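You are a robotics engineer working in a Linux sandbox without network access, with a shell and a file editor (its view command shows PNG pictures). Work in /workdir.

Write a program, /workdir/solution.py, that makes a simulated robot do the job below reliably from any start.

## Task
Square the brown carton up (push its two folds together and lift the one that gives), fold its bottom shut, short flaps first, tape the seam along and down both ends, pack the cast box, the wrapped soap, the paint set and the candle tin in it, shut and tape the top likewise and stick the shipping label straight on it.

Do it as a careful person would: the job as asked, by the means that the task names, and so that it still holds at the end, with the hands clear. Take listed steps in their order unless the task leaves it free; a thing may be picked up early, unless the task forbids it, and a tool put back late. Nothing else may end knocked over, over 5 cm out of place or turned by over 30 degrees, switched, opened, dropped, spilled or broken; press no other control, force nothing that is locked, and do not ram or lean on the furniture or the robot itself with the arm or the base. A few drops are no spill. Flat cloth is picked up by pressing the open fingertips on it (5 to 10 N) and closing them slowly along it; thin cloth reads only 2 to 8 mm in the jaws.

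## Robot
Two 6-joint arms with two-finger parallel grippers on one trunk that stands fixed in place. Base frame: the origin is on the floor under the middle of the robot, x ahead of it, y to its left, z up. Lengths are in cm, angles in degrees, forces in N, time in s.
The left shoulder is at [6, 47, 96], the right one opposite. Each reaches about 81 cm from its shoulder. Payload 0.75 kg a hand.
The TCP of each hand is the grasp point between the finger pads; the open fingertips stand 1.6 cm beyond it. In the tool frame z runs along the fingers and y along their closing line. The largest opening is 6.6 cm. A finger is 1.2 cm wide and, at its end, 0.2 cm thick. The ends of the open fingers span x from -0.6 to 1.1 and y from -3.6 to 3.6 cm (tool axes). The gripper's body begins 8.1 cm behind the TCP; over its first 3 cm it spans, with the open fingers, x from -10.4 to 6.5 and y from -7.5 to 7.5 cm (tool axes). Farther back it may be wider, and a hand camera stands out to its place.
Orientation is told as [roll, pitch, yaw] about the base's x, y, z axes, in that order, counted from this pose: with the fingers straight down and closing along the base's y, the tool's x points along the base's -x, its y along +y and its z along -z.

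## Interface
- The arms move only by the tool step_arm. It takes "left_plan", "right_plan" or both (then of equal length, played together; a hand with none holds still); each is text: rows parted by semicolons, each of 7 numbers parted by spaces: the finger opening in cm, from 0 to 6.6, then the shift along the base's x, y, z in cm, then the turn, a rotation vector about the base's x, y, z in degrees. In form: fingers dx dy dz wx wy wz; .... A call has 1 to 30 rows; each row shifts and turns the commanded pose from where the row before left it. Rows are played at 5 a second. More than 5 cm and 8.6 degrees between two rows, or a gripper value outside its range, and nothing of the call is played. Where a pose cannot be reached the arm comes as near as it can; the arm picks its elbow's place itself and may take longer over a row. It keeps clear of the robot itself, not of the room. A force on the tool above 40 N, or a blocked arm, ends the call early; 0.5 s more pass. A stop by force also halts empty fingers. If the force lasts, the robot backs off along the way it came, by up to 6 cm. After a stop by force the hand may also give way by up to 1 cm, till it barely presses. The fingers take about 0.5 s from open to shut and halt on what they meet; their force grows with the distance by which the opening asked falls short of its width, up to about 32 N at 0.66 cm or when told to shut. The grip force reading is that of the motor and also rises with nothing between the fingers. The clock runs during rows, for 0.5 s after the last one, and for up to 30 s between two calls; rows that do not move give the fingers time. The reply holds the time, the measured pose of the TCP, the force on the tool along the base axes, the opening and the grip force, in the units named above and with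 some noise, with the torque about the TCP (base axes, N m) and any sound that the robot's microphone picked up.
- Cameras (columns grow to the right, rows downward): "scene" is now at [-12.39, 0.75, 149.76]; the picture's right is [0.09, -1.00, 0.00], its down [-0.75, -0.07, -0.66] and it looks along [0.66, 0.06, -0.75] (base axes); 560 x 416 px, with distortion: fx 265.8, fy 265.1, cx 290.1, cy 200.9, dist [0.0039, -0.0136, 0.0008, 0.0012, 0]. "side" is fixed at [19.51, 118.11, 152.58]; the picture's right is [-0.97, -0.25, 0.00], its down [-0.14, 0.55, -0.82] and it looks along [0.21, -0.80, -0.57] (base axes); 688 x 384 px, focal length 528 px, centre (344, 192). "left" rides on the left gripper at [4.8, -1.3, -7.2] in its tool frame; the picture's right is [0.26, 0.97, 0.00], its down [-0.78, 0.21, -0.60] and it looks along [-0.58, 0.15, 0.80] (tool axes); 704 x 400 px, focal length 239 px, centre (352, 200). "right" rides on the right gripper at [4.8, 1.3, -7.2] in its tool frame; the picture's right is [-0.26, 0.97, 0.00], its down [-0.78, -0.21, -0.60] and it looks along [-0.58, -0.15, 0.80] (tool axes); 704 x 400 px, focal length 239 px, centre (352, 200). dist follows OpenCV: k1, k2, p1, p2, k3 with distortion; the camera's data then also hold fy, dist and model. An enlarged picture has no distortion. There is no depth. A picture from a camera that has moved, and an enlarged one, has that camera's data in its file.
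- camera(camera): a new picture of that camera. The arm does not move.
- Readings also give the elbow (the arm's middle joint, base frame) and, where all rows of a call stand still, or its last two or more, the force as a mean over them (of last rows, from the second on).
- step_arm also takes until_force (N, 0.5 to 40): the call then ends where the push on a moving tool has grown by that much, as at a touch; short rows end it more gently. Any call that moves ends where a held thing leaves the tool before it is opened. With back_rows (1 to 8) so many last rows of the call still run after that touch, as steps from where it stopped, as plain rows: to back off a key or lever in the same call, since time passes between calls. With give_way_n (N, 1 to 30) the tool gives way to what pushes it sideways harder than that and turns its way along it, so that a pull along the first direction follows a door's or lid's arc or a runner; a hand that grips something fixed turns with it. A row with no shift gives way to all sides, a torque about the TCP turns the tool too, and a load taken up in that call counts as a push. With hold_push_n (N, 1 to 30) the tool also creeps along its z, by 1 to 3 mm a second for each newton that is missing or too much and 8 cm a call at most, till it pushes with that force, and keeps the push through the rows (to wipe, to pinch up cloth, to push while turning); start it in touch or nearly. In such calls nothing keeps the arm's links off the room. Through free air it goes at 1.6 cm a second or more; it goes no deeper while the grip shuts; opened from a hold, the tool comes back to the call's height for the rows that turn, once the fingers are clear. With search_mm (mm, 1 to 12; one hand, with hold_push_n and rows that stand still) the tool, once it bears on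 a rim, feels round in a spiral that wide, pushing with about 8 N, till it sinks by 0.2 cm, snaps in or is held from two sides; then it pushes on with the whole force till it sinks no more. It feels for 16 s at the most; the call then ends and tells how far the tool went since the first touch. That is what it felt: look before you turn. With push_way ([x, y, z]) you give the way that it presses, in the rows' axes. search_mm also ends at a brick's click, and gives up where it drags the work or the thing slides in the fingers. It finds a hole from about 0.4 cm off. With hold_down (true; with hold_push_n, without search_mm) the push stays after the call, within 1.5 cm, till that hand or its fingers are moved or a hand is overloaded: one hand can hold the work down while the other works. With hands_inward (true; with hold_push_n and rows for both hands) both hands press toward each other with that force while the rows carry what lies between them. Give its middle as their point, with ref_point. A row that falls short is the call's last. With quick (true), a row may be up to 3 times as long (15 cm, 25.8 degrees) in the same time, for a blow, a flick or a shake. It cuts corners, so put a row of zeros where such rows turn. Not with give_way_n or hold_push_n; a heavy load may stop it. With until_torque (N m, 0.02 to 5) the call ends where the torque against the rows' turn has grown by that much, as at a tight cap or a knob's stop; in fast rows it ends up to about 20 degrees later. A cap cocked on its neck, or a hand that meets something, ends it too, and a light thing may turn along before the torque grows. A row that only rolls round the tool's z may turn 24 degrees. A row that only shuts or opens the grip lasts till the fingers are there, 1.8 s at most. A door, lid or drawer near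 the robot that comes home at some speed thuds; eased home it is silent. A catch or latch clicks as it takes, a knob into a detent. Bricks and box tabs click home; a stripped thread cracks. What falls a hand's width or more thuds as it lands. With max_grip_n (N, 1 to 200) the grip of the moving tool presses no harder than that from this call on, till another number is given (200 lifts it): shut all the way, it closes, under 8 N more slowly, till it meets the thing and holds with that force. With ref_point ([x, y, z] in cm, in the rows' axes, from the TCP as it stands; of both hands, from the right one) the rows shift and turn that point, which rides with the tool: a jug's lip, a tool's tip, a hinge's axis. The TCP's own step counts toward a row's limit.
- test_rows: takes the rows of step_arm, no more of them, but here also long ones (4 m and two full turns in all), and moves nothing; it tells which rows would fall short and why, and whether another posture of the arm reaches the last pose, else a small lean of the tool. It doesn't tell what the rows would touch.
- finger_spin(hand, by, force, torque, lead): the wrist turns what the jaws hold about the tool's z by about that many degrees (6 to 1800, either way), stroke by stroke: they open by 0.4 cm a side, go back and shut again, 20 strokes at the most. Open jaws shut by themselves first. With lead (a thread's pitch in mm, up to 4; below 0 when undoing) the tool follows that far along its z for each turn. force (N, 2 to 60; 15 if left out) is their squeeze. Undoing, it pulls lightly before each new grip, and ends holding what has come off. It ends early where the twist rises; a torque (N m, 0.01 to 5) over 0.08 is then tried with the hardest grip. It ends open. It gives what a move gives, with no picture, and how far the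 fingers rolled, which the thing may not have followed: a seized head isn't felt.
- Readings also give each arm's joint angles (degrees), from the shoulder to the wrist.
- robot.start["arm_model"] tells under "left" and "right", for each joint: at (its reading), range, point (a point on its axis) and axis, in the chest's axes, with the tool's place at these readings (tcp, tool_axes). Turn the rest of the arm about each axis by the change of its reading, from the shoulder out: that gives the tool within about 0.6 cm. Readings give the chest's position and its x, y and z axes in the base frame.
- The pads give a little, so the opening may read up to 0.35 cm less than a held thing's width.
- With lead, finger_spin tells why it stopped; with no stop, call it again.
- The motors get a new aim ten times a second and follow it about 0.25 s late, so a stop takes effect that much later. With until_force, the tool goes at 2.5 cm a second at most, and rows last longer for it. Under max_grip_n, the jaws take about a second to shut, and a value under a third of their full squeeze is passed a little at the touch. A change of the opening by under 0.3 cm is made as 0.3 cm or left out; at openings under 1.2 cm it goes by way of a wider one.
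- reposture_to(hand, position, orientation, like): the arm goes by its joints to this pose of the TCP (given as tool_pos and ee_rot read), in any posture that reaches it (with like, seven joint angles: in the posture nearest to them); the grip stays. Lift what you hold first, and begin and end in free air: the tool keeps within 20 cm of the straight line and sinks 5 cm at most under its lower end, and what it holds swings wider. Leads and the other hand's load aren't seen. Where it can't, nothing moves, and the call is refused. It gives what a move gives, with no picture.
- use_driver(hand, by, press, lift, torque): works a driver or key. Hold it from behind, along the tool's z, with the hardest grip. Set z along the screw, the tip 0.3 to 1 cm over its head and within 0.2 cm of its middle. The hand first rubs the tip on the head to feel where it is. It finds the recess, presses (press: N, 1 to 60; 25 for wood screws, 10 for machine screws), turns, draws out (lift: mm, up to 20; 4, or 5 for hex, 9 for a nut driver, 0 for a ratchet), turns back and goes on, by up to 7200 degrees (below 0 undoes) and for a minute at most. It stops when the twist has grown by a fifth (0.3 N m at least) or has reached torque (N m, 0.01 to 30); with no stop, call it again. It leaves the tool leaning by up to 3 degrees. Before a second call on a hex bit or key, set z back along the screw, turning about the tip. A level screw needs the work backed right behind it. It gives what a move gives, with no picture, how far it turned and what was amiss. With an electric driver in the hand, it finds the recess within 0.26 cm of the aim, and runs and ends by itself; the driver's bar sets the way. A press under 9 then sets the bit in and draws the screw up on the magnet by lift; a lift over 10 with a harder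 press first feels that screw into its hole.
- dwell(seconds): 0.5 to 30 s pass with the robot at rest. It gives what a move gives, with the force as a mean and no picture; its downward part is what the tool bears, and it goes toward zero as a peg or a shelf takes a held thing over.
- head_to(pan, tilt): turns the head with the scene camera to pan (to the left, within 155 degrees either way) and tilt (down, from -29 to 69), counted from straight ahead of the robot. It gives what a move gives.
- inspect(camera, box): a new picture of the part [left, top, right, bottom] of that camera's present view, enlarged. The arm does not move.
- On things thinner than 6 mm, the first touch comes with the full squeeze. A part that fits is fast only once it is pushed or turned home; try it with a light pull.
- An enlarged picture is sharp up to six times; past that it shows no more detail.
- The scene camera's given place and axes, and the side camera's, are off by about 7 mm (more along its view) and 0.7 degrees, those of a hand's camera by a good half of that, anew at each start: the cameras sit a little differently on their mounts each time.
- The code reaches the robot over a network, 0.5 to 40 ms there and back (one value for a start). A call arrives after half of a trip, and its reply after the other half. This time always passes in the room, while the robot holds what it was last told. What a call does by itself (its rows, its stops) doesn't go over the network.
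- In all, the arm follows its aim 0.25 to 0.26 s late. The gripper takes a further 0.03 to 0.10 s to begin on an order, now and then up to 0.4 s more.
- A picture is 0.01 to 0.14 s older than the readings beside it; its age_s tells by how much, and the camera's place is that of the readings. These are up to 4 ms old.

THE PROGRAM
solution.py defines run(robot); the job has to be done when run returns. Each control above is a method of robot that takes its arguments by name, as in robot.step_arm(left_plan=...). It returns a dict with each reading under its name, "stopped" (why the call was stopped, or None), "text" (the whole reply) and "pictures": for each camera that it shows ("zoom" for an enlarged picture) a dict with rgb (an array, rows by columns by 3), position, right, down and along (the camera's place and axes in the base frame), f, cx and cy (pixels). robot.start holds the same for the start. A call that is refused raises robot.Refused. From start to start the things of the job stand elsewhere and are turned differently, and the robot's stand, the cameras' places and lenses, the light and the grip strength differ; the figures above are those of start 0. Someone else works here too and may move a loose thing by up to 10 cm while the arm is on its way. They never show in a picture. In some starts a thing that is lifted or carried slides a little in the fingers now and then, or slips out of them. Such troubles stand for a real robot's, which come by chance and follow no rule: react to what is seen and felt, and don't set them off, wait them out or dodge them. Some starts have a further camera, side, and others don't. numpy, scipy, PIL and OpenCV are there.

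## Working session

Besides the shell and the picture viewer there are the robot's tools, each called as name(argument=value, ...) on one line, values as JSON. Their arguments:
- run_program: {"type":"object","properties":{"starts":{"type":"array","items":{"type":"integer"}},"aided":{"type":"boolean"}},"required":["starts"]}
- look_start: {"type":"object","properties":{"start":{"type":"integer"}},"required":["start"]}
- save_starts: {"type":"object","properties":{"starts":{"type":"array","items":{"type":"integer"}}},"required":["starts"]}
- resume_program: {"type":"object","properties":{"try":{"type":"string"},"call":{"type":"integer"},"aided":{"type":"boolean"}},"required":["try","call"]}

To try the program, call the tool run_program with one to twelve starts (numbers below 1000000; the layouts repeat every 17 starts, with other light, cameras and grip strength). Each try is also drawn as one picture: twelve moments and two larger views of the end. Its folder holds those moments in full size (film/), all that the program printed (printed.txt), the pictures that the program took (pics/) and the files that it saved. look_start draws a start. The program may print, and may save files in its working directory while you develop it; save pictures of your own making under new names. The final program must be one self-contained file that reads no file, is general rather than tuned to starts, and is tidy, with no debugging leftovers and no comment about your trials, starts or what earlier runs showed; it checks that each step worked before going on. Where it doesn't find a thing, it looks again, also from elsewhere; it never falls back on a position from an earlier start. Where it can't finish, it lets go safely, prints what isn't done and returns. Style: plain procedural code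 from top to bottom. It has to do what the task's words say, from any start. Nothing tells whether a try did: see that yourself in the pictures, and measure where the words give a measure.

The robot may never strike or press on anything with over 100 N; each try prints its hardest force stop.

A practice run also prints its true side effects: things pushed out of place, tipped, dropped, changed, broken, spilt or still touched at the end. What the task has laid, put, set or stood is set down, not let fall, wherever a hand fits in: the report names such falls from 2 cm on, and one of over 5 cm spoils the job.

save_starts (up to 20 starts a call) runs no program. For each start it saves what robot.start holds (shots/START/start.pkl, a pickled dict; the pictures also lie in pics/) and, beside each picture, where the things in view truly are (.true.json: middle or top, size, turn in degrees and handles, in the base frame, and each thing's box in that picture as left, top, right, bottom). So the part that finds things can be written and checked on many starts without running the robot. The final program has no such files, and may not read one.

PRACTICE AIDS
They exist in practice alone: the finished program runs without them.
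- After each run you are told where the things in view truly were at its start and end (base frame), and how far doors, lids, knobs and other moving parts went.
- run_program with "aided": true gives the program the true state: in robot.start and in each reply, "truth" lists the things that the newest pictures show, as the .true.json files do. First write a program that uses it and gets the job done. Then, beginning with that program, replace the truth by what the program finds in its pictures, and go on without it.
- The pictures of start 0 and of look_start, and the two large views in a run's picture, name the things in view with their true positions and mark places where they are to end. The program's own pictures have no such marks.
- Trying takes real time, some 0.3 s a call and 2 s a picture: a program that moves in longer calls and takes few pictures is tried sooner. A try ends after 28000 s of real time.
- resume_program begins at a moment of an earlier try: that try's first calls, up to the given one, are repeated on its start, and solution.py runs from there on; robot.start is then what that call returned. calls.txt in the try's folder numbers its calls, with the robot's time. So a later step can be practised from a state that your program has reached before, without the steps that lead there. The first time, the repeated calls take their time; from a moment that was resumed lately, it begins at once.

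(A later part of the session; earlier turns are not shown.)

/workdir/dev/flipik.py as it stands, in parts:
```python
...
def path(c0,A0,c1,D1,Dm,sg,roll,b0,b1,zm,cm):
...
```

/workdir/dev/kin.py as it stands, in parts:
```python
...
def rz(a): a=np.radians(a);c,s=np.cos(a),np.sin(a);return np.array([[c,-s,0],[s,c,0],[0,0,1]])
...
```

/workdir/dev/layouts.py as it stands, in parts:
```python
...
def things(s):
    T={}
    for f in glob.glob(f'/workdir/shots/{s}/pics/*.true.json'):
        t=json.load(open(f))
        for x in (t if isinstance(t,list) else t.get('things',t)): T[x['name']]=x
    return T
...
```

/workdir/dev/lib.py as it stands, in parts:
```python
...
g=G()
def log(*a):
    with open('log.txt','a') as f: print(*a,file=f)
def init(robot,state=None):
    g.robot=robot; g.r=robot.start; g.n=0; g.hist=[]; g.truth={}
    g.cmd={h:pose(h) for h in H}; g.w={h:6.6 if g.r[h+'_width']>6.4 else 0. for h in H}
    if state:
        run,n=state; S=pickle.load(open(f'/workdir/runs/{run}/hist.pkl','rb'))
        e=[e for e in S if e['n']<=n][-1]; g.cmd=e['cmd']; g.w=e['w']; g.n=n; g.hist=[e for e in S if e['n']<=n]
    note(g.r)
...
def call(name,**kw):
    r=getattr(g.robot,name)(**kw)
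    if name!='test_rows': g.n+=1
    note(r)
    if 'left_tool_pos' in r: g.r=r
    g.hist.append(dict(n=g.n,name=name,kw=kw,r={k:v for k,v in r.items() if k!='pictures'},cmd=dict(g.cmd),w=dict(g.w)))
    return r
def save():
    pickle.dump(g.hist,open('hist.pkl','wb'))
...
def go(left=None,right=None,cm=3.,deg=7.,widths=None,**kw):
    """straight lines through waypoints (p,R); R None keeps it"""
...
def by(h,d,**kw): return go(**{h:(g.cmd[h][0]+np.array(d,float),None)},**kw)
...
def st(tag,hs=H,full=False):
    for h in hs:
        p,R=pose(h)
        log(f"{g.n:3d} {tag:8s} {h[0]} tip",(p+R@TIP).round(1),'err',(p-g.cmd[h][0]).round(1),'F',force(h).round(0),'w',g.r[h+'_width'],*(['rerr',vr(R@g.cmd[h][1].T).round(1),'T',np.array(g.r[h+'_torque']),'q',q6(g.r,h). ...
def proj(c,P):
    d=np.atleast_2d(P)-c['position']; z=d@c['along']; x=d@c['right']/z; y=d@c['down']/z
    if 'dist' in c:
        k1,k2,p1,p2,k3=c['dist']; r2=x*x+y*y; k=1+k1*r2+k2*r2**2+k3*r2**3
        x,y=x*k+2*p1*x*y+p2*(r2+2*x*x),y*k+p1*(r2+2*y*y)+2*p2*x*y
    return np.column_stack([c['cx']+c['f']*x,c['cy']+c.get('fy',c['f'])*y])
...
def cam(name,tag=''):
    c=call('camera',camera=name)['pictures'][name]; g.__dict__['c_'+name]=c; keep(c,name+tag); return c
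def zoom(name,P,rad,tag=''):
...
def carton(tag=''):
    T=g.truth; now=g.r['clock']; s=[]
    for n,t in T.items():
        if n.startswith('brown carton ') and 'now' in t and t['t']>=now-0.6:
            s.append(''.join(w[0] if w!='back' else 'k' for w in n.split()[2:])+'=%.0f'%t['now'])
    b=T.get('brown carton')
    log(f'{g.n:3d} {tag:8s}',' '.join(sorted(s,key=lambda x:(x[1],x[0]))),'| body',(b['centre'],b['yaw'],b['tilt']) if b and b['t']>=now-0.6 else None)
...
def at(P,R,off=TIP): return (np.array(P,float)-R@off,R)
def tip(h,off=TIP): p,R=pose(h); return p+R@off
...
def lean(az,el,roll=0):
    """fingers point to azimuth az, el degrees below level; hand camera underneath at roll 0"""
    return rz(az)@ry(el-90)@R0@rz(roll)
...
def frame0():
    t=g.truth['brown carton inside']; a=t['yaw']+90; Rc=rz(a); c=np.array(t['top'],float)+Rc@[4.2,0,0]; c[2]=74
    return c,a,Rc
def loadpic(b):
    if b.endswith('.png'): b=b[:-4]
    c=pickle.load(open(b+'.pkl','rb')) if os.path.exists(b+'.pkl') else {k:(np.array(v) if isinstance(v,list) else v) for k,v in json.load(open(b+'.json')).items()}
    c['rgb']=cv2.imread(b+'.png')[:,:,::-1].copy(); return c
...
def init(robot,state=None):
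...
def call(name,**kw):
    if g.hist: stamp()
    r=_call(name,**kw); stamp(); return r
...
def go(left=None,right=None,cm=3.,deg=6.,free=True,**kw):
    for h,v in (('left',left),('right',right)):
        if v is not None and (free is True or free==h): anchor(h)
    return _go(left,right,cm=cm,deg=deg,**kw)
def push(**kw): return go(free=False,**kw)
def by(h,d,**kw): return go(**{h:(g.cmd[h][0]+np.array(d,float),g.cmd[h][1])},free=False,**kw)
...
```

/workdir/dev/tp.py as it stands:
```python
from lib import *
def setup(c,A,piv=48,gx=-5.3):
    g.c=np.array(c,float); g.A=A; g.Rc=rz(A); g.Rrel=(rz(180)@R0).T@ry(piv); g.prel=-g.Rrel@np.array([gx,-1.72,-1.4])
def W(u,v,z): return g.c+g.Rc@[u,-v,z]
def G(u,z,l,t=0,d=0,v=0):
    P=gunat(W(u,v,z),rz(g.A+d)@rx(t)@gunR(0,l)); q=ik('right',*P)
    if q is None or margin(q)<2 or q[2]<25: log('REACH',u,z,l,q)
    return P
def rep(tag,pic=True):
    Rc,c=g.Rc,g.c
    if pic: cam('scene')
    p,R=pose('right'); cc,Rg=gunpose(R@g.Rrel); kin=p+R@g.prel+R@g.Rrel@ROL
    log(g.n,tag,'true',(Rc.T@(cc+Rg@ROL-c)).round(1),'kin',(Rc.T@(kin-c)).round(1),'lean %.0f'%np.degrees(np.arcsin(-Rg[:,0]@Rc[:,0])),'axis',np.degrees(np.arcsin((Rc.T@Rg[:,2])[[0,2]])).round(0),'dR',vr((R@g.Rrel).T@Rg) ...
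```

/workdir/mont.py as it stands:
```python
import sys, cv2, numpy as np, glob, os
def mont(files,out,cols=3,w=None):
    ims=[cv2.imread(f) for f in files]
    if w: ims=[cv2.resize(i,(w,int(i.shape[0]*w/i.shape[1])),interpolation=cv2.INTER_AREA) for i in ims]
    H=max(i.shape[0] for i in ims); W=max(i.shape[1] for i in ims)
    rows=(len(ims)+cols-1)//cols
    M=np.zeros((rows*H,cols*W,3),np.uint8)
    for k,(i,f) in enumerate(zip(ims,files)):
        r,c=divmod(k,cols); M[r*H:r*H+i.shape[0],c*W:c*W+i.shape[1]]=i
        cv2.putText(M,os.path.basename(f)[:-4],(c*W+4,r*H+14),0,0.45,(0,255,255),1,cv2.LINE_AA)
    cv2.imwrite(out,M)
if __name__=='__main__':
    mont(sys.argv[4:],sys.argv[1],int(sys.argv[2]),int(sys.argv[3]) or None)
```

```bash
cd /workdir; ./show 5 360 Z
```

```text
runs/059_start11
 26 shipping label ([44.8, -7.2, 80.6], -177.0, 52, None, [76.2, 85.1], 'age 0.0')
 26 a        l tip [45.6 -5.1 83.1] err [-0.3  0.1 -0.2] F [ 2. -1.  2.] w 0.03
   ! 27  ['left hand out of reach, approached as far as the arm can: row 5 (row 5: joint 6 at its end (1 is at the shoulder); short by 0.9 cm and 1.0 degrees)']
 29 shipping label ([44.8, -6.2, 79.4], -177.0, 46, None, [75.3, 83.5], 'age 0.0')
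 29 b        l tip [45.6 -3.7 81.5] err [-0.1 -1.7  2. ] F [ 6. -6. -2.] w 0.03
   ! 30  ['left hand out of reach, approached as far as the arm can: row 2 (row 2: joint 6 at its end (1 is at the shoulder); short by 0.7 cm and 0.0 degrees)']
 32 shipping label ([45.0, -6.1, 79.4], -177.0, 45, None, [75.3, 83.5], 'age 0.0')
 32 c        l tip [45.7 -3.5 81.5] err [ 0.1 -2.2  4.1] F [-0. -0. -1.] w 0.03
 35 pr       r tip [46.4 -8.7 75.4] err [0.2 0.3 0.9] F [-6. -6. 11.] w 3.01
 35 shipping label ([45.1, -5.4, 79.2], -179.0, 71, None, [75.0, 83.3], 'age 0.0')
   ! 38  ['left hand out of reach, approached as far as the arm can: row 4 (row 4: joint 6 at its end (1 is at the shoulder); short by 0.7 cm and 1.0 degrees)']
 40 shipping label ([45.0, -3.3, 75.3], -178.0, 2, None, [75.0, 75.5], 'age 0.0')
 40 d        l tip [46.1 -2.5 82.7] err [ 0.7 -5.2  5. ] F [ 3. -3. -4.] w 1.5
 45 shipping label ([45.0, -3.3, 75.3], -179.0, 0, None, [75.2, 75.4], 'age 0.0')
 45 e        l tip [ 30.5  23.4 105. ] err [ 0.2 -0.4  2.1] F [ 4. -2.  1.] w 1.5
45 45.7 s inspect
13:28
```

View /workdir/v/a.png

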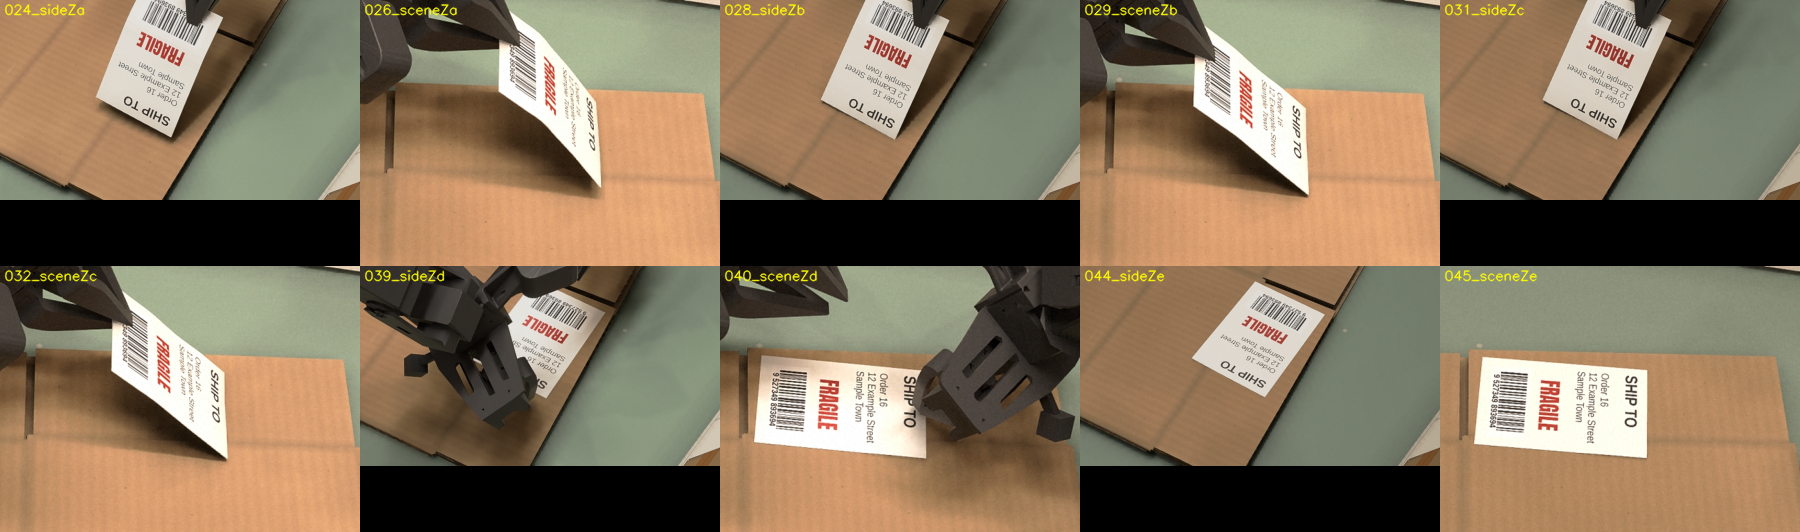

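save_starts(starts=[101,102,103,104,105,106,107,108,109,110,111,112,113,114,115,116,117])

```text
shots/101: start.pkl, pics/000_scene.true.json, pics/000_right.true.json, pics/000_left.true.json, pics/000_side.true.json
shots/102: start.pkl, pics/000_scene.true.json, pics/000_right.true.json, pics/000_left.true.json, pics/000_side.true.json
shots/103: start.pkl, pics/000_scene.true.json, pics/000_right.true.json, pics/000_left.true.json, pics/000_side.true.json
shots/104: start.pkl, pics/000_scene.true.json, pics/000_right.true.json, pics/000_left.true.json, pics/000_side.true.json
shots/105: start.pkl, pics/000_scene.true.json, pics/000_right.true.json, pics/000_left.true.json, pics/000_side.true.json
shots/106: start.pkl, pics/000_scene.true.json, pics/000_right.true.json, pics/000_left.true.json, pics/000_side.true.json
shots/107: start.pkl, pics/000_scene.true.json, pics/000_right.true.json, pics/000_left.true.json, pics/000_side.true.json
shots/108: start.pkl, pics/000_scene.true.json, pics/000_right.true.json, pics/000_left.true.json, pics/000_side.true.json
shots/109: start.pkl, pics/000_scene.true.json, pics/000_right.true.json, pics/000_left.true.json, pics/000_side.true.json
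shots/110: start.pkl, pics/000_scene.true.json, pics/000_right.true.json, pics/000_left.true.json, pics/000_side.true.json
shots/111: start.pkl, pics/000_scene.true.json, pics/000_right.true.json, pics/000_left.true.json, pics/000_side.true.json
shots/112: start.pkl, pics/000_scene.true.json, pics/000_right.true.json, pics/000_left.true.json, pics/000_side.true.json
shots/113: start.pkl, pics/000_scene.true.json, pics/000_right.true.json, pics/000_left.true.json, pics/000_side.true.json
shots/114: start.pkl, pics/000_scene.true.json, pics/000_right.true.json, pics/000_left.true.json, pics/000_side.true.json
shots/115: start.pkl, pics/000_scene.true.json, pics/000_right.true.json, pics/000_left.true.json, pics/000_side.true.json
shots/116: start.pkl, pics/000_scene.true.json, pics/000_right.true.json, pics/000_left.true.json, pics/000_side.true.json
shots/117: start.pkl, pics/000_scene.true.json, pics/000_right.true.json, pics/000_left.true.json, pics/000_side.true.json
```

```bash
cd /workdir
python3 - <<'E'
import cv2,numpy as np
ims=[]
for s in list(range(0,17))+list(range(101,118)):
    im=cv2.imread(f'shots/{s}/pics/000_scene.png'); im=cv2.resize(im[60:330,60:500],(270,166),interpolation=cv2.INTER_AREA); cv2.putText(im,f'{s}/{s%17}',(2,14),0,0.5,(0,255,255)); ims.append(im)
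ims+=[ims[0]*0]*(-len(ims)%6)
cv2.imwrite('v/a.png',np.vstack([np.hstack(ims[i:i+6]) for i in range(0,len(ims),6)]))
E
```

```text
(no output)
```

View /workdir/v/a.png

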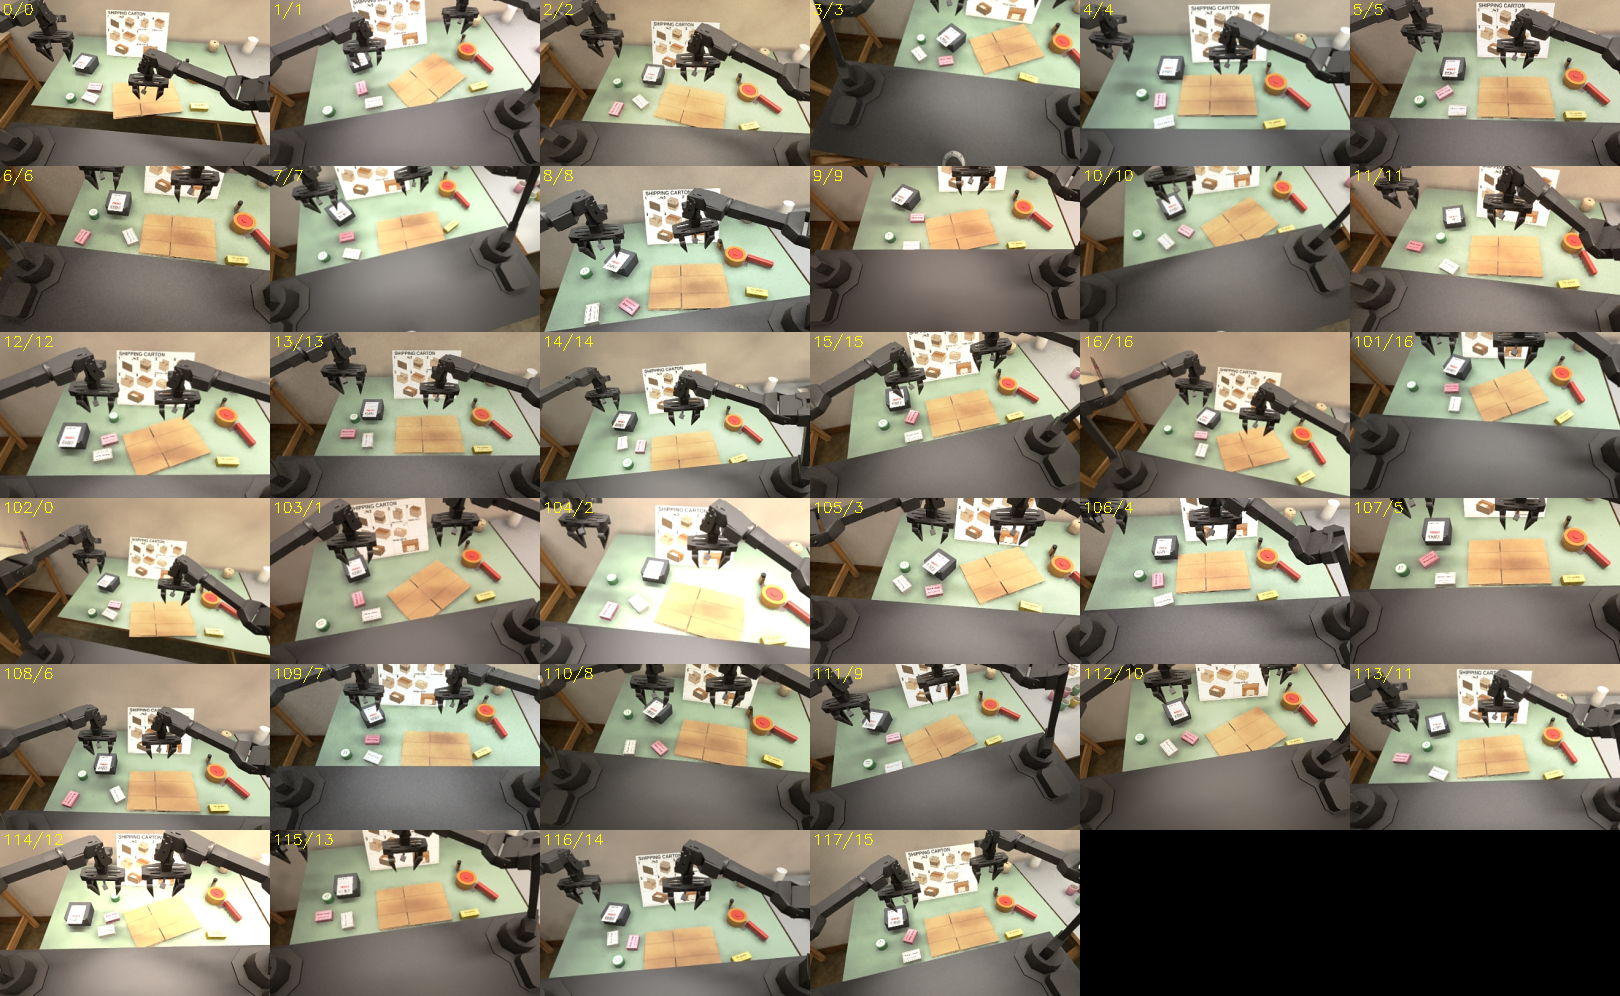

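```bash
cd /workdir; python3 - <<'E'
import sys,pickle; sys.path.insert(0,'dev')
from layouts import things
import numpy as np
for a,b in ((0,102),(3,105),(12,114)):
    for s in (a,b):
        T=things(s); S=pickle.load(open(f'shots/{s}/start.pkl','rb')); c=S['pictures']['scene']
        print(s,[T[n]['centre'] for n in ('brown carton','candle tin') if n in T],S['head pan, tilt'],np.round(c['position'],1),round(c['f']),c['rgb'].shape,list(S['pictures']))
print([ (s,round(pickle.load(open(f'shots/{s}/start.pkl','rb'))['pictures']['scene']['f'])) for s in list(range(17))+list(range(101,118))])
E
cat > solution.py <<'E'
import sys; sys.path.insert(0,'/workdir/dev')
from tp import *
def run(robot):
    init(robot)
    try: main()
    finally: save()
def main():
    side='side' in robot_pics()
    go(left=([22,38,108],lean(0,90)),right=([22,-38,108],lean(0,90)),widths=dict(left=0,right=0))
    for tl in (35,50):
        r=call('head_to',pan=0,tilt=tl); log(list(r.get('pictures',{})))
        cam('scene','Z%d'%tl)
    zoom('scene',[42,0,75],24,'c'); zoom('scene',[40,30,75],20,'l'); zoom('scene',[38,-38,75],20,'r')
    if side: cam('side')
    for P,el,az in (([36,0,86],60,-113),([46,12,88],45,-90),([30,8,95],76,-113),([32,20,86],89,-90)):
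        Q=[P[0],-P[1]-6,P[2]]
        go(left=at(np.add(P,[0,3,0]),lean(az,el)),right=at(Q,lean(az+180,el)))
        for h in H:
            zoom('scene',tip(h),5,'t'+h[0])
            if side: zoom('side',tip(h),5,'s'+h[0])
    c,a,Rc=frame0(); P=c+Rc@[0,-7,1.3]
    go(left=([22,38,108],lean(0,90)),right=at(P+[0,0,8],lean(a,90)),widths=dict(right=6.6)); go(right=at(P+[0,0,1],lean(a,90)))
    push(right=at(P-[0,0,0.8],lean(a,90)),cm=0.4); st('pr',['right']); cam('scene'); carton()
    by('right',[4,-4,0],cm=0.7); st('pr',['right']); cam('scene'); carton()
    push(right=(None,lean(a-20,90)),deg=3); cam('scene'); carton(); by('right',[0,0,10])
def robot_pics(): return g.robot.start['pictures']
E
```

```text
0 [[42.9, 10.0, 74.2], [38.5, 43.7, 75.8]] [5.2, 48.8] [-12.4   0.8 149.8] 266 (416, 560, 3) ['scene', 'right', 'left', 'side']
102 [[42.9, 10.0, 74.2], [38.5, 43.7, 75.8]] [12.4, 42.7] [-12.    1.9 150.7] 247 (416, 560, 3) ['scene', 'right', 'left', 'side']
3 [[39.5, -15.3, 74.2], [41.3, 27.5, 75.8]] [7.8, 67.7] [-14.7   0.8 147.4] 246 (416, 560, 3) ['scene', 'right', 'left', 'side']
105 [[39.5, -15.3, 74.2], [41.3, 27.5, 75.8]] [4.3, 56.9] [-13.3   0.6 148.6] 289 (416, 560, 3) ['scene', 'right', 'left', 'side']
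12 [[35.4, -4.7, 74.2], [54.2, 14.5, 75.8]] [-0.7, 48.2] [-1.230e+01 -1.000e-01  1.498e+02] 297 (416, 560, 3) ['scene', 'right', 'left', 'side']
114 [[35.4, -4.7, 74.2], [54.2, 14.5, 75.8]] [-0.9, 55.1] [-1.300e+01 -1.000e-01  1.489e+02] 261 (416, 560, 3) ['scene', 'right', 'left', 'side']
[(0, 266), (1, 260), (2, 250), (3, 246), (4, 306), (5, 282), (6, 279), (7, 248), (8, 298), (9, 254), (10, 253), (11, 281), (12, 297), (13, 250), (14, 250), (15, 260), (16, 246), (101, 261), (102, 247), (103, 287), (104, 308), (105, 289), (106, 288), (107, 309), (108, 256), (109, 261), (110, 260), (111, 244), (112, 270), (113, 271), (114, 261), (115, 275), (116, 278), (117, 265)]
```

run_program(starts=[104,3], aided=true)

```text
start 104: the program ran to its end; ended at 29 s after 38 calls; force stops 0; side effects: none; picture: runs/061_start104/film.png
truly, at the start (base frame, cm): brown carton middle [36.4, 4.0, 74.2], turned -102.0 degrees; cast box middle [34.3, 25.6, 75.5], turned 50.0 degrees; brown carton inside top [32.3, 4.8, 81.8], turned -102.0 degrees; wrapped soap middle [29.3, 37.9, 75.3], turned -9.0 degrees; paint set middle [22.9, -32.3, 75.6], turned -76.0 degrees; candle tin middle [47.3, 42.6, 75.8], turned 169.0 degrees; shipping label middle [51.3, 21.5, 81.5], turned -95.0 degrees; brown carton back wall middle [33.2, -10.7, 75.1], turned to 178.0 degrees (shut 90.0, open 0.0); brown carton back top flap middle [41.7, -12.5, 75.1], turned to 0.0 degrees (shut 90.0, open 0.0); brown carton back bottom flap middle [24.8, -8.9, 75.1], turned to 0.0 degrees (shut 90.0, open 0.0); brown carton left wall middle [37.2, 7.4, 74.8], turned to 2.0 degrees (shut 90.0, open 0.0); brown carton front top flap middle [44.8, 2.1, 74.2], turned to 0.0 degrees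 (shut 90.0, open 0.0); brown carton front bottom flap middle [28.0, 5.8, 74.2], turned to 0.0 degrees (shut 90.0, open 0.0); brown carton left top flap middle [45.2, 5.6, 74.8], turned to 0.0 degrees (shut 90.0, open 0.0); brown carton left bottom flap middle [29.1, 9.1, 74.8], turned to 0.0 degrees (shut 90.0, open 0.0); label feeder middle [53.9, 21.3, 77.7], turned -95.0 degrees
truly, at the end (base frame, cm): brown carton middle [39.9, 0.7, 74.2], turned -101.0 degrees; cast box middle [34.3, 25.6, 75.5], turned 50.0 degrees; brown carton inside top [35.7, 1.5, 81.8], turned -101.0 degrees; wrapped soap middle [29.3, 37.9, 75.3], turned -9.0 degrees; paint set middle [22.9, -32.3, 75.6], turned -76.0 degrees; candle tin middle [47.3, 42.6, 75.8], turned 169.0 degrees; shipping label middle [51.3, 21.5, 81.5], turned -95.0 degrees; brown carton back wall middle [36.9, -14.0, 75.1], turned to 178.0 degrees (shut 90.0, open 0.0); brown carton back top flap middle [45.4, -15.7, 75.1], turned to 0.0 degrees (shut 90.0, open 0.0); brown carton left wall middle [40.6, 4.2, 74.8], turned to 2.0 degrees (shut 90.0, open 0.0); brown carton front top flap middle [48.3, -1.0, 74.2], turned to 0.1 degrees (shut 90.0, open 0.0); brown carton back bottom flap middle [28.4, -12.3, 75.1], turned to 0.0 degrees (shut 90.0, open 0.0); brown carton front bottom flap middle [31.4, 2.4, 74.2], turned to 0.1 degrees (shut 90.0, open 0.0); brown carton left top flap middle [48.6, 2.5, 74.8], turned to 0.0 degrees (shut 90.0, open 0.0); brown carton left bottom flap middle [32.5, 5.8, 74.8], turned to 0.0 degrees (shut 90.0, open 0.0); red tape gun middle [42.1, -38.9, 76.9], turned 43.0 degrees
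truly, parts that move: brown carton back wall turns from 90 (shut) to 0 (open) degrees: 178 at the start, 178 to 178 on the way, 178 at the end; brown carton back top flap turns from 90 (shut) to 0 (open) degrees: 0 at the start, 0 to 0 on the way, 0 at the end; brown carton back bottom flap turns from 90 (shut) to 0 (open) degrees: 0 at the start, 0 to 0 on the way, 0 at the end; brown carton left wall turns from 90 (shut) to 0 (open) degrees: 2 at the start, 2 to 2 on the way, 2 at the end; brown carton front top flap turns from 90 (shut) to 0 (open) degrees: 0 at the start, 0 to 0.1 on the way, 0.1 at the end; brown carton front bottom flap turns from 90 (shut) to 0 (open) degrees: 0 at the start, 0 to 0.1 on the way, 0.1 at the end; brown carton left top flap turns from 90 (shut) to 0 (open) degrees: 0 at the start, 0 to 0 on the way, 0 at the end; brown carton left bottom flap turns from 90 (shut) to 0 (open) degrees: 0 at the start, 0 to 0 on the way, 0 at the end

start 3: the program ran to its end; ended at 28 s after 38 calls; force stops 0; side effects: none; picture: runs/061_start3/film.png
truly, at the start (base frame, cm): brown carton middle [39.5, -15.3, 74.2], turned -64.0 degrees; cast box middle [30.8, 26.5, 75.5], turned 46.0 degrees; brown carton inside top [35.7, -17.2, 81.8], turned -64.0 degrees; wrapped soap middle [28.6, 10.8, 75.3], turned -73.0 degrees; paint set middle [23.4, -33.4, 75.6], turned -103.0 degrees; candle tin middle [41.3, 27.5, 75.8], turned -148.0 degrees; shipping label middle [40.7, 11.0, 81.5], turned -126.0 degrees; label feeder middle [42.8, 9.5, 77.7], turned -126.0 degrees; brown carton back wall middle [46.0, -28.8, 75.1], turned to 178.0 degrees (shut 90.0, open 0.0); brown carton back bottom flap middle [38.2,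 -32.6, 75.1], turned to 0.0 degrees (shut 90.0, open 0.0); brown carton back top flap middle [53.7, -25.1, 75.1], turned to 0.0 degrees (shut 90.0, open 0.0); brown carton front bottom flap middle [31.7, -19.1, 74.2], turned to 0.0 degrees (shut 90.0, open 0.0); brown carton left wall middle [37.9, -12.2, 74.8], turned to 2.0 degrees (shut 90.0, open 0.0); brown carton left bottom flap middle [30.5, -15.7, 74.8], turned to 0.0 degrees (shut 90.0, open 0.0); brown carton front top flap middle [47.2, -11.6, 74.2], turned to 0.0 degrees (shut 90.0, open 0.0); brown carton left top flap middle [45.4, -8.6, 74.8], turned to 0.0 degrees (shut 90.0, open 0.0)
truly, at the end (base frame, cm): brown carton middle [45.1, -17.9, 74.2], turned -74.0 degrees; cast box middle [30.8, 26.5, 75.5], turned 46.0 degrees; brown carton inside top [41.1, -19.1, 81.8], turned -74.0 degrees; wrapped soap middle [28.6, 10.8, 75.3], turned -73.0 degrees; paint set middle [23.4, -33.4, 75.6], turned -103.0 degrees; candle tin middle [41.3, 27.5, 75.8], turned -148.0 degrees; shipping label middle [40.7, 11.0, 81.5], turned -126.0 degrees; brown carton back wall middle [49.3, -32.3, 75.1], turned to 178.0 degrees (shut 90.0, open 0.0); brown carton back bottom flap middle [41.0, -34.7, 75.1], turned to 0.0 degrees (shut 90.0, open 0.0); brown carton back top flap middle [57.6, -29.9, 75.2], turned to -1.3 degrees (shut 90.0, open 0.0); brown carton left wall middle [44.2, -14.6, 74.8], turned to 2.0 degrees (shut 90.0, open 0.0); brown carton front bottom flap middle [36.8, -20.3, 74.2], turned to 0.1 degrees (shut 90.0, open 0.0); brown carton front top flap middle [53.4, -15.5, 74.2], turned to 0.1 degrees (shut 90.0, open 0.0); brown carton left bottom flap middle [36.2, -16.8, 74.8], turned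 to 0.0 degrees (shut 90.0, open 0.0); brown carton left top flap middle [52.1, -12.3, 74.8], turned to 0.0 degrees (shut 90.0, open 0.0); leaflet middle [74.2, -17.9, 87.3], turned -92.0 degrees
truly, parts that move: brown carton back wall turns from 90 (shut) to 0 (open) degrees: 178 at the start, 178 to 178 on the way, 178 at the end; brown carton back bottom flap turns from 90 (shut) to 0 (open) degrees: 0 at the start, 0 to 0 on the way, 0 at the end; brown carton back top flap turns from 90 (shut) to 0 (open) degrees: 0 at the start, -1.5 to 0 on the way, -1.3 at the end; brown carton front bottom flap turns from 90 (shut) to 0 (open) degrees: 0 at the start, 0 to 0.1 on the way, 0.1 at the end; brown carton left wall turns from 90 (shut) to 0 (open) degrees: 2 at the start, 2 to 2 on the way, 2 at the end; brown carton left bottom flap turns from 90 (shut) to 0 (open) degrees: 0 at the start, 0 to 0 on the way, 0 at the end; brown carton front top flap turns from 90 (shut) to 0 (open) degrees: 0 at the start, 0 to 0.1 on the way, 0.1 at the end; brown carton left top flap turns from 90 (shut) to 0 (open) degrees: 0 at the start, 0 to 0 on the way, 0 at the end
```

```bash
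cd /workdir; cat runs/061_start104/log.txt runs/061_start3/log.txt | cut -c1-200; python3 mont.py v/a.png 5 320 runs/061_start104/my/*{Z35,Z50,Zc,Zl,Zr}.png $(ls runs/061_start104/my/*Z{t,s}*.png | head -10)
```

```text
[]
[]
 32 pr       r tip [34.8 -3.2 75.2] err [-0.1 -0.3  0.7] F [-2. -1. 12.] w 6.61
 33          fbf=0 kbf=0 lbf=0 ftf=0 ktf=0 ltf=0 kw=178 lw=2 | body ([36.4, 4.0, 74.2], -102.0, 0)
 34 pr       r tip [38.4 -6.4 75.3] err [-0.5  0.5  0.8] F [2. 8. 7.] w 6.55
 35          fbf=0 kbf=0 lbf=0 ftf=0 ktf=0 ltf=0 kw=178 lw=2 | body ([39.8, 0.8, 74.2], -101.0, 0)
 37          fbf=0 kbf=0 lbf=0 ftf=0 ktf=0 ltf=0 kw=178 lw=2 | body ([39.9, 0.8, 74.2], -101.0, 0)
[]
[]
 32 pr       r tip [ 42.4 -21.9  75.5] err [-0.1 -0.2  1. ] F [-7. -6. 22.] w 6.54
 33          fbf=0 kbf=0 lbf=0 ftf=0 ktf=0 ltf=0 kw=178 lw=2 | body ([39.6, -15.2, 74.2], -64.0, 0)
 34 pr       r tip [ 46.5 -24.6  75.4] err [-0.1  1.1  0.9] F [-10.   1.  14.] w 6.6
 35          fbf=0 kbf=0 lbf=0 ftf=0 ktf=-2 ltf=0 kw=178 lw=2 | body ([44.1, -17.7, 74.2], -71.0, 0)
 37          fbf=0 kbf=0 lbf=0 ftf=0 ktf=-1 ltf=0 kw=178 lw=2 | body ([45.4, -17.5, 74.2], -74.0, 0)
```

View /workdir/v/a.png

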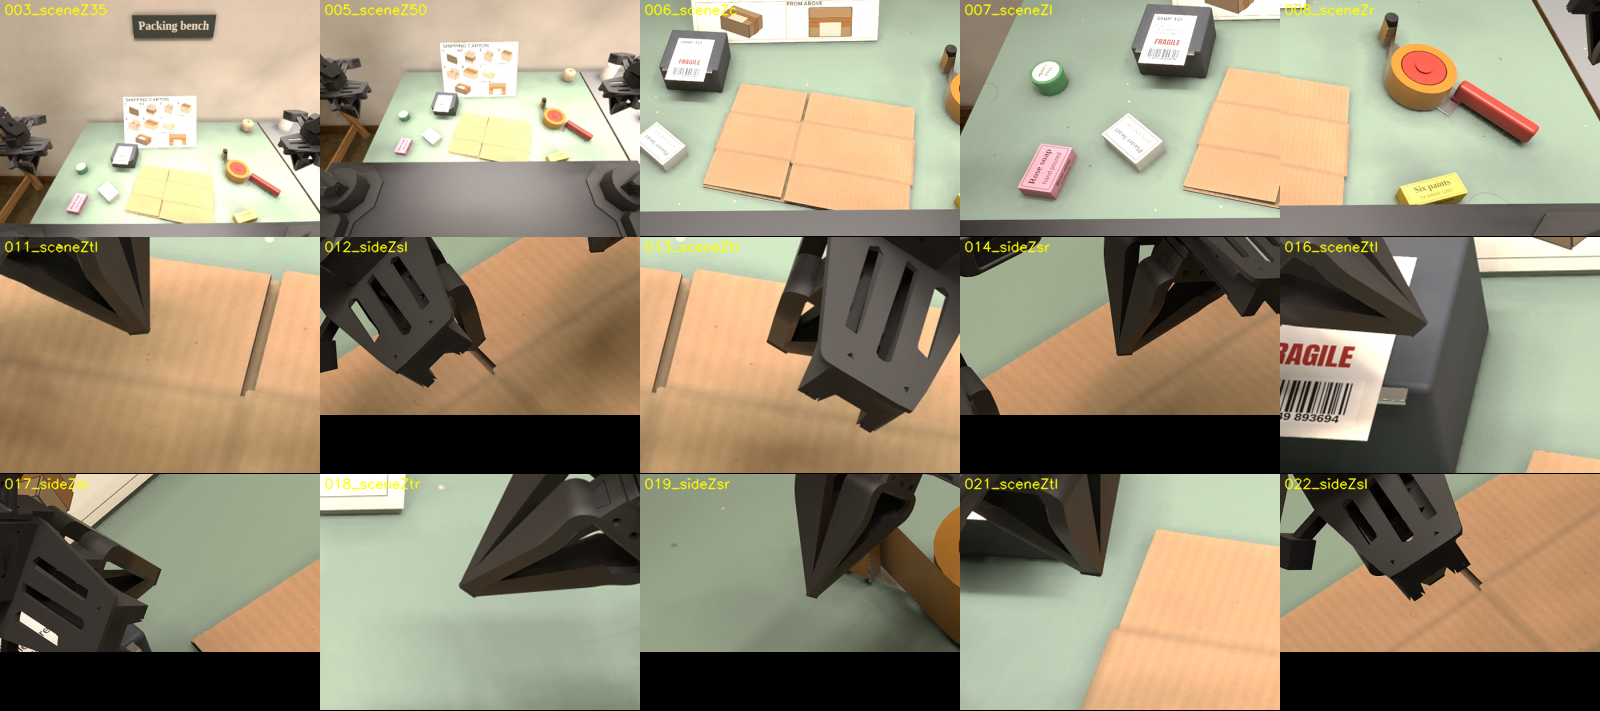

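```bash
cd /workdir
cat > /tmp/a.py <<'E'
import sys,json; sys.path.insert(0,'/workdir/dev')
from lib import *
from layouts import things
def med(c,P):
    uv=proj(c,np.array(P)).round().astype(int); H_,W_=c['rgb'].shape[:2]; ok=(uv[:,0]>0)&(uv[:,0]<W_)&(uv[:,1]>0)&(uv[:,1]<H_)
    return np.median(c['rgb'][uv[ok,1],uv[ok,0]],0) if ok.any() else np.ones(3)
ab=lambda v: np.log(np.array([v[0]/v[1],v[2]/v[1]]))
for s in list(range(0,17,2))+list(range(101,118,2))+[104,114]:
    c=loadpic(f'/workdir/shots/{s}/pics/000_scene'); T=things(s%17)
    G_=np.array([[x,y,74] for x in range(36,60,2) for y in range(-30,40,2)]); px=proj(c,G_).round().astype(int); v=c['rgb'][px[:,1],px[:,0]].astype(float)+1
    k=(v[:,1]>=v[:,0])&(v[:,1]>90); t=np.median(v[k],0); o=f'{s:3d} table {t.astype(int)} {ab(t)}'
    for n,z in (('brown carton',75),('cast box',77),('wrapped soap',76.6),('paint set',77.2)):
        e=T[n]; P=[np.r_[e['centre'][:2],z]+rz(e['yaw'])@[a,b,0] for a in (-1,0,1) for b in (-1,0,1)]; m=med(c,P)+1
        o+=f' | {n[:5]} {ab(m)-ab(t)} {m[1]/t[1]:.2f}'
    m=med(c,[[10,y,83] for y in range(-10,10)])+1; o+=f' | deck {ab(m)-ab(t)} {m[1]/t[1]:.2f}'
    print(o)
E
python3 /tmp/a.py; python3 - <<'E'
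import json
T=json.load(open('/workdir/shots/3/pics/000_side.true.json'))
T=T if isinstance(T,list) else T.get('things',T)
for t in T: print({k:v for k,v in t.items() if k in('name','centre','size','yaw','foot_top_z')})
E
```

```text
  0 table [228 243 204] [-0.06 -0.17] | brown [ 0.23 -0.22] 0.89 | cast  [0.06 0.16] 1.05 | wrapp [0.12 0.18] 1.00 | paint [ 0.06 -0.16] 1.05 | deck [0.12 0.11] 0.53
  2 table [214 222 184] [-0.04 -0.19] | brown [ 0.21 -0.23] 0.91 | cast  [0.04 0.15] 1.12 | wrapp [0.21 0.16] 0.94 | paint [ 0.08 -0.14] 1.08 | deck [0.11 0.11] 0.63
  4 table [173 198 168] [-0.13 -0.16] | brown [ 0.32 -0.18] 0.94 | cast  [0.12 0.14] 1.16 | wrapp [0.25 0.22] 1.14 | paint [ 0.17 -0.31] 1.21 | deck [0.13 0.16] 0.62
  6 table [186 197 156] [-0.06 -0.23] | brown [ 0.33 -0.17] 0.86 | cast  [0.07 0.2 ] 1.26 | wrapp [0.39 0.24] 0.90 | paint [ 0.14 -0.35] 1.10 | deck [0.12 0.17] 0.62
  8 table [194 221 190] [-0.13 -0.15] | brown [ 0.31 -0.2 ] 0.92 | cast  [0.14 0.09] 1.05 | wrapp [0.39 0.21] 0.89 | paint [ 0.17 -0.16] 1.11 | deck [0.14 0.14] 0.64
 10 table [179 197 163] [-0.1  -0.19] | brown [ 0.29 -0.21] 0.97 | cast  [0.1  0.16] 1.25 | wrapp [0.23 0.2 ] 1.12 | paint [ 0.18 -0.33] 1.04 | deck [0.13 0.15] 0.64
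 12 table [193 210 173] [-0.08 -0.19] | brown [ 0.35 -0.17] 0.88 | cast  [0.09 0.16] 1.21 | wrapp [0.28 0.22] 1.00 | paint [ 0.08 -0.16] 1.22 | deck [0.13 0.15] 0.65
 14 table [218 236 206] [-0.08 -0.14] | brown [ 0.22 -0.24] 0.90 | cast  [0.08 0.13] 1.08 | wrapp [0.1  0.14] 1.07 | paint [ 0.12 -0.36] 0.94 | deck [0.11 0.09] 0.62
 16 table [186 201 161] [-0.08 -0.22] | brown [ 0.32 -0.17] 0.93 | cast  [0.1  0.19] 1.24 | wrapp [0.33 0.24] 0.99 | paint [ 0.14 -0.24] 1.18 | deck [0.14 0.16] 0.65
101 table [182 204 171] [-0.11 -0.18] | brown [ 0.29 -0.19] 1.01 | cast  [0.12 0.16] 1.24 | wrapp [0.44 0.22] 0.83 | paint [ 0.11 -0.23] 1.25 | deck [0.14 0.15] 0.67
103 table [168 178 146] [-0.06 -0.2 ] | brown [ 0.35 -0.17] 0.94 | cast  [0.11 0.15] 1.37 | wrapp [0.39 0.17] 0.90 | paint [ 0.13 -0.17] 1.26 | deck [0.14 0.14] 0.68
105 table [193 211 172] [-0.09 -0.2 ] | brown [ 0.28 -0.18] 1.00 | cast  [0.09 0.19] 1.21 | wrapp [0.32 0.22] 0.92 | paint [ 0.09 -0.09] 1.20 | deck [0.15 0.17] 0.69
{'name': 'brown carton', 'centre': [39.5, -15.3, 74.2], 'size': [22.0, 9.6, 0.4], 'yaw': -64.0, 'foot_top_z': [74.0, 74.3]}
{'name': 'cast box', 'centre': [30.8, 26.5, 75.5], 'size': [8.4, 5.4, 3.0], 'yaw': 46.0, 'foot_top_z': [74.0, 77.0]}
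{'name': 'brown carton inside', 'size': [20.8, 13.8], 'yaw': -64.0}
{'name': 'wrapped soap', 'centre': [28.6, 10.8, 75.3], 'size': [7.8, 5.2, 2.6], 'yaw': -73.0, 'foot_top_z': [74.0, 76.6]}
{'name': 'paint set', 'centre': [23.4, -33.4, 75.6], 'size': [9.2, 3.4, 3.2], 'yaw': -103.0, 'foot_top_z': [74.0, 77.2]}
{'name': 'candle tin', 'centre': [41.3, 27.5, 75.8], 'size': [5.4, 5.4, 3.7], 'yaw': -148.0, 'foot_top_z': [74.0, 77.7]}
{'name': 'shipping label', 'centre': [40.7, 11.0, 81.5], 'size': [7.6, 11.4, 0.0], 'yaw': -126.0, 'foot_top_z': [81.4, 81.6]}
{'name': 'label feeder', 'centre': [42.8, 9.5, 77.7], 'size': [12.0, 11.8, 7.5], 'yaw': -126.0, 'foot_top_z': [74.0, 81.5]}
{'name': 'brown carton back wall', 'centre': [46.0, -28.8, 75.1]}
{'name': 'brown carton back bottom flap', 'centre': [38.2, -32.6, 75.1]}
{'name': 'brown carton back top flap', 'centre': [53.7, -25.1, 75.1]}
{'name': 'brown carton front bottom flap', 'centre': [31.7, -19.1, 74.2]}
{'name': 'brown carton left wall', 'centre': [37.9, -12.2, 74.8]}
{'name': 'brown carton left bottom flap', 'centre': [30.5, -15.7, 74.8]}
{'name': 'brown carton front top flap', 'centre': [47.2, -11.6, 74.2]}
{'name': 'brown carton left top flap', 'centre': [45.4, -8.6, 74.8]}Traceback (most recent call last):
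  File "/tmp/a.py", line 13, in <module>
    e=T[n]; P=[np.r_[e['centre'][:2],z]+rz(e['yaw'])@[a,b,0] for a in (-1,0,1) for b in (-1,0,1)]; m=med(c,P)+1
      ~^^^
KeyError: 'brown carton'
```

```bash
cd /workdir; python3 mont.py v/a.png 3 560 runs/061_start3/my/*{Zc,Zl,Zr}.png runs/020_start11/my/*sceneZ*.png runs/013_start11/my/*sceneZ*.png | head -3; ls runs/020_start11/my/*sceneZ*.png runs/013_start11/my/*sceneZ*.png
```

```text
runs/013_start11/my/027_sceneZ.png
runs/013_start11/my/040_sceneZ.png
runs/020_start11/my/054_sceneZe.png
runs/020_start11/my/064_sceneZy.png
```

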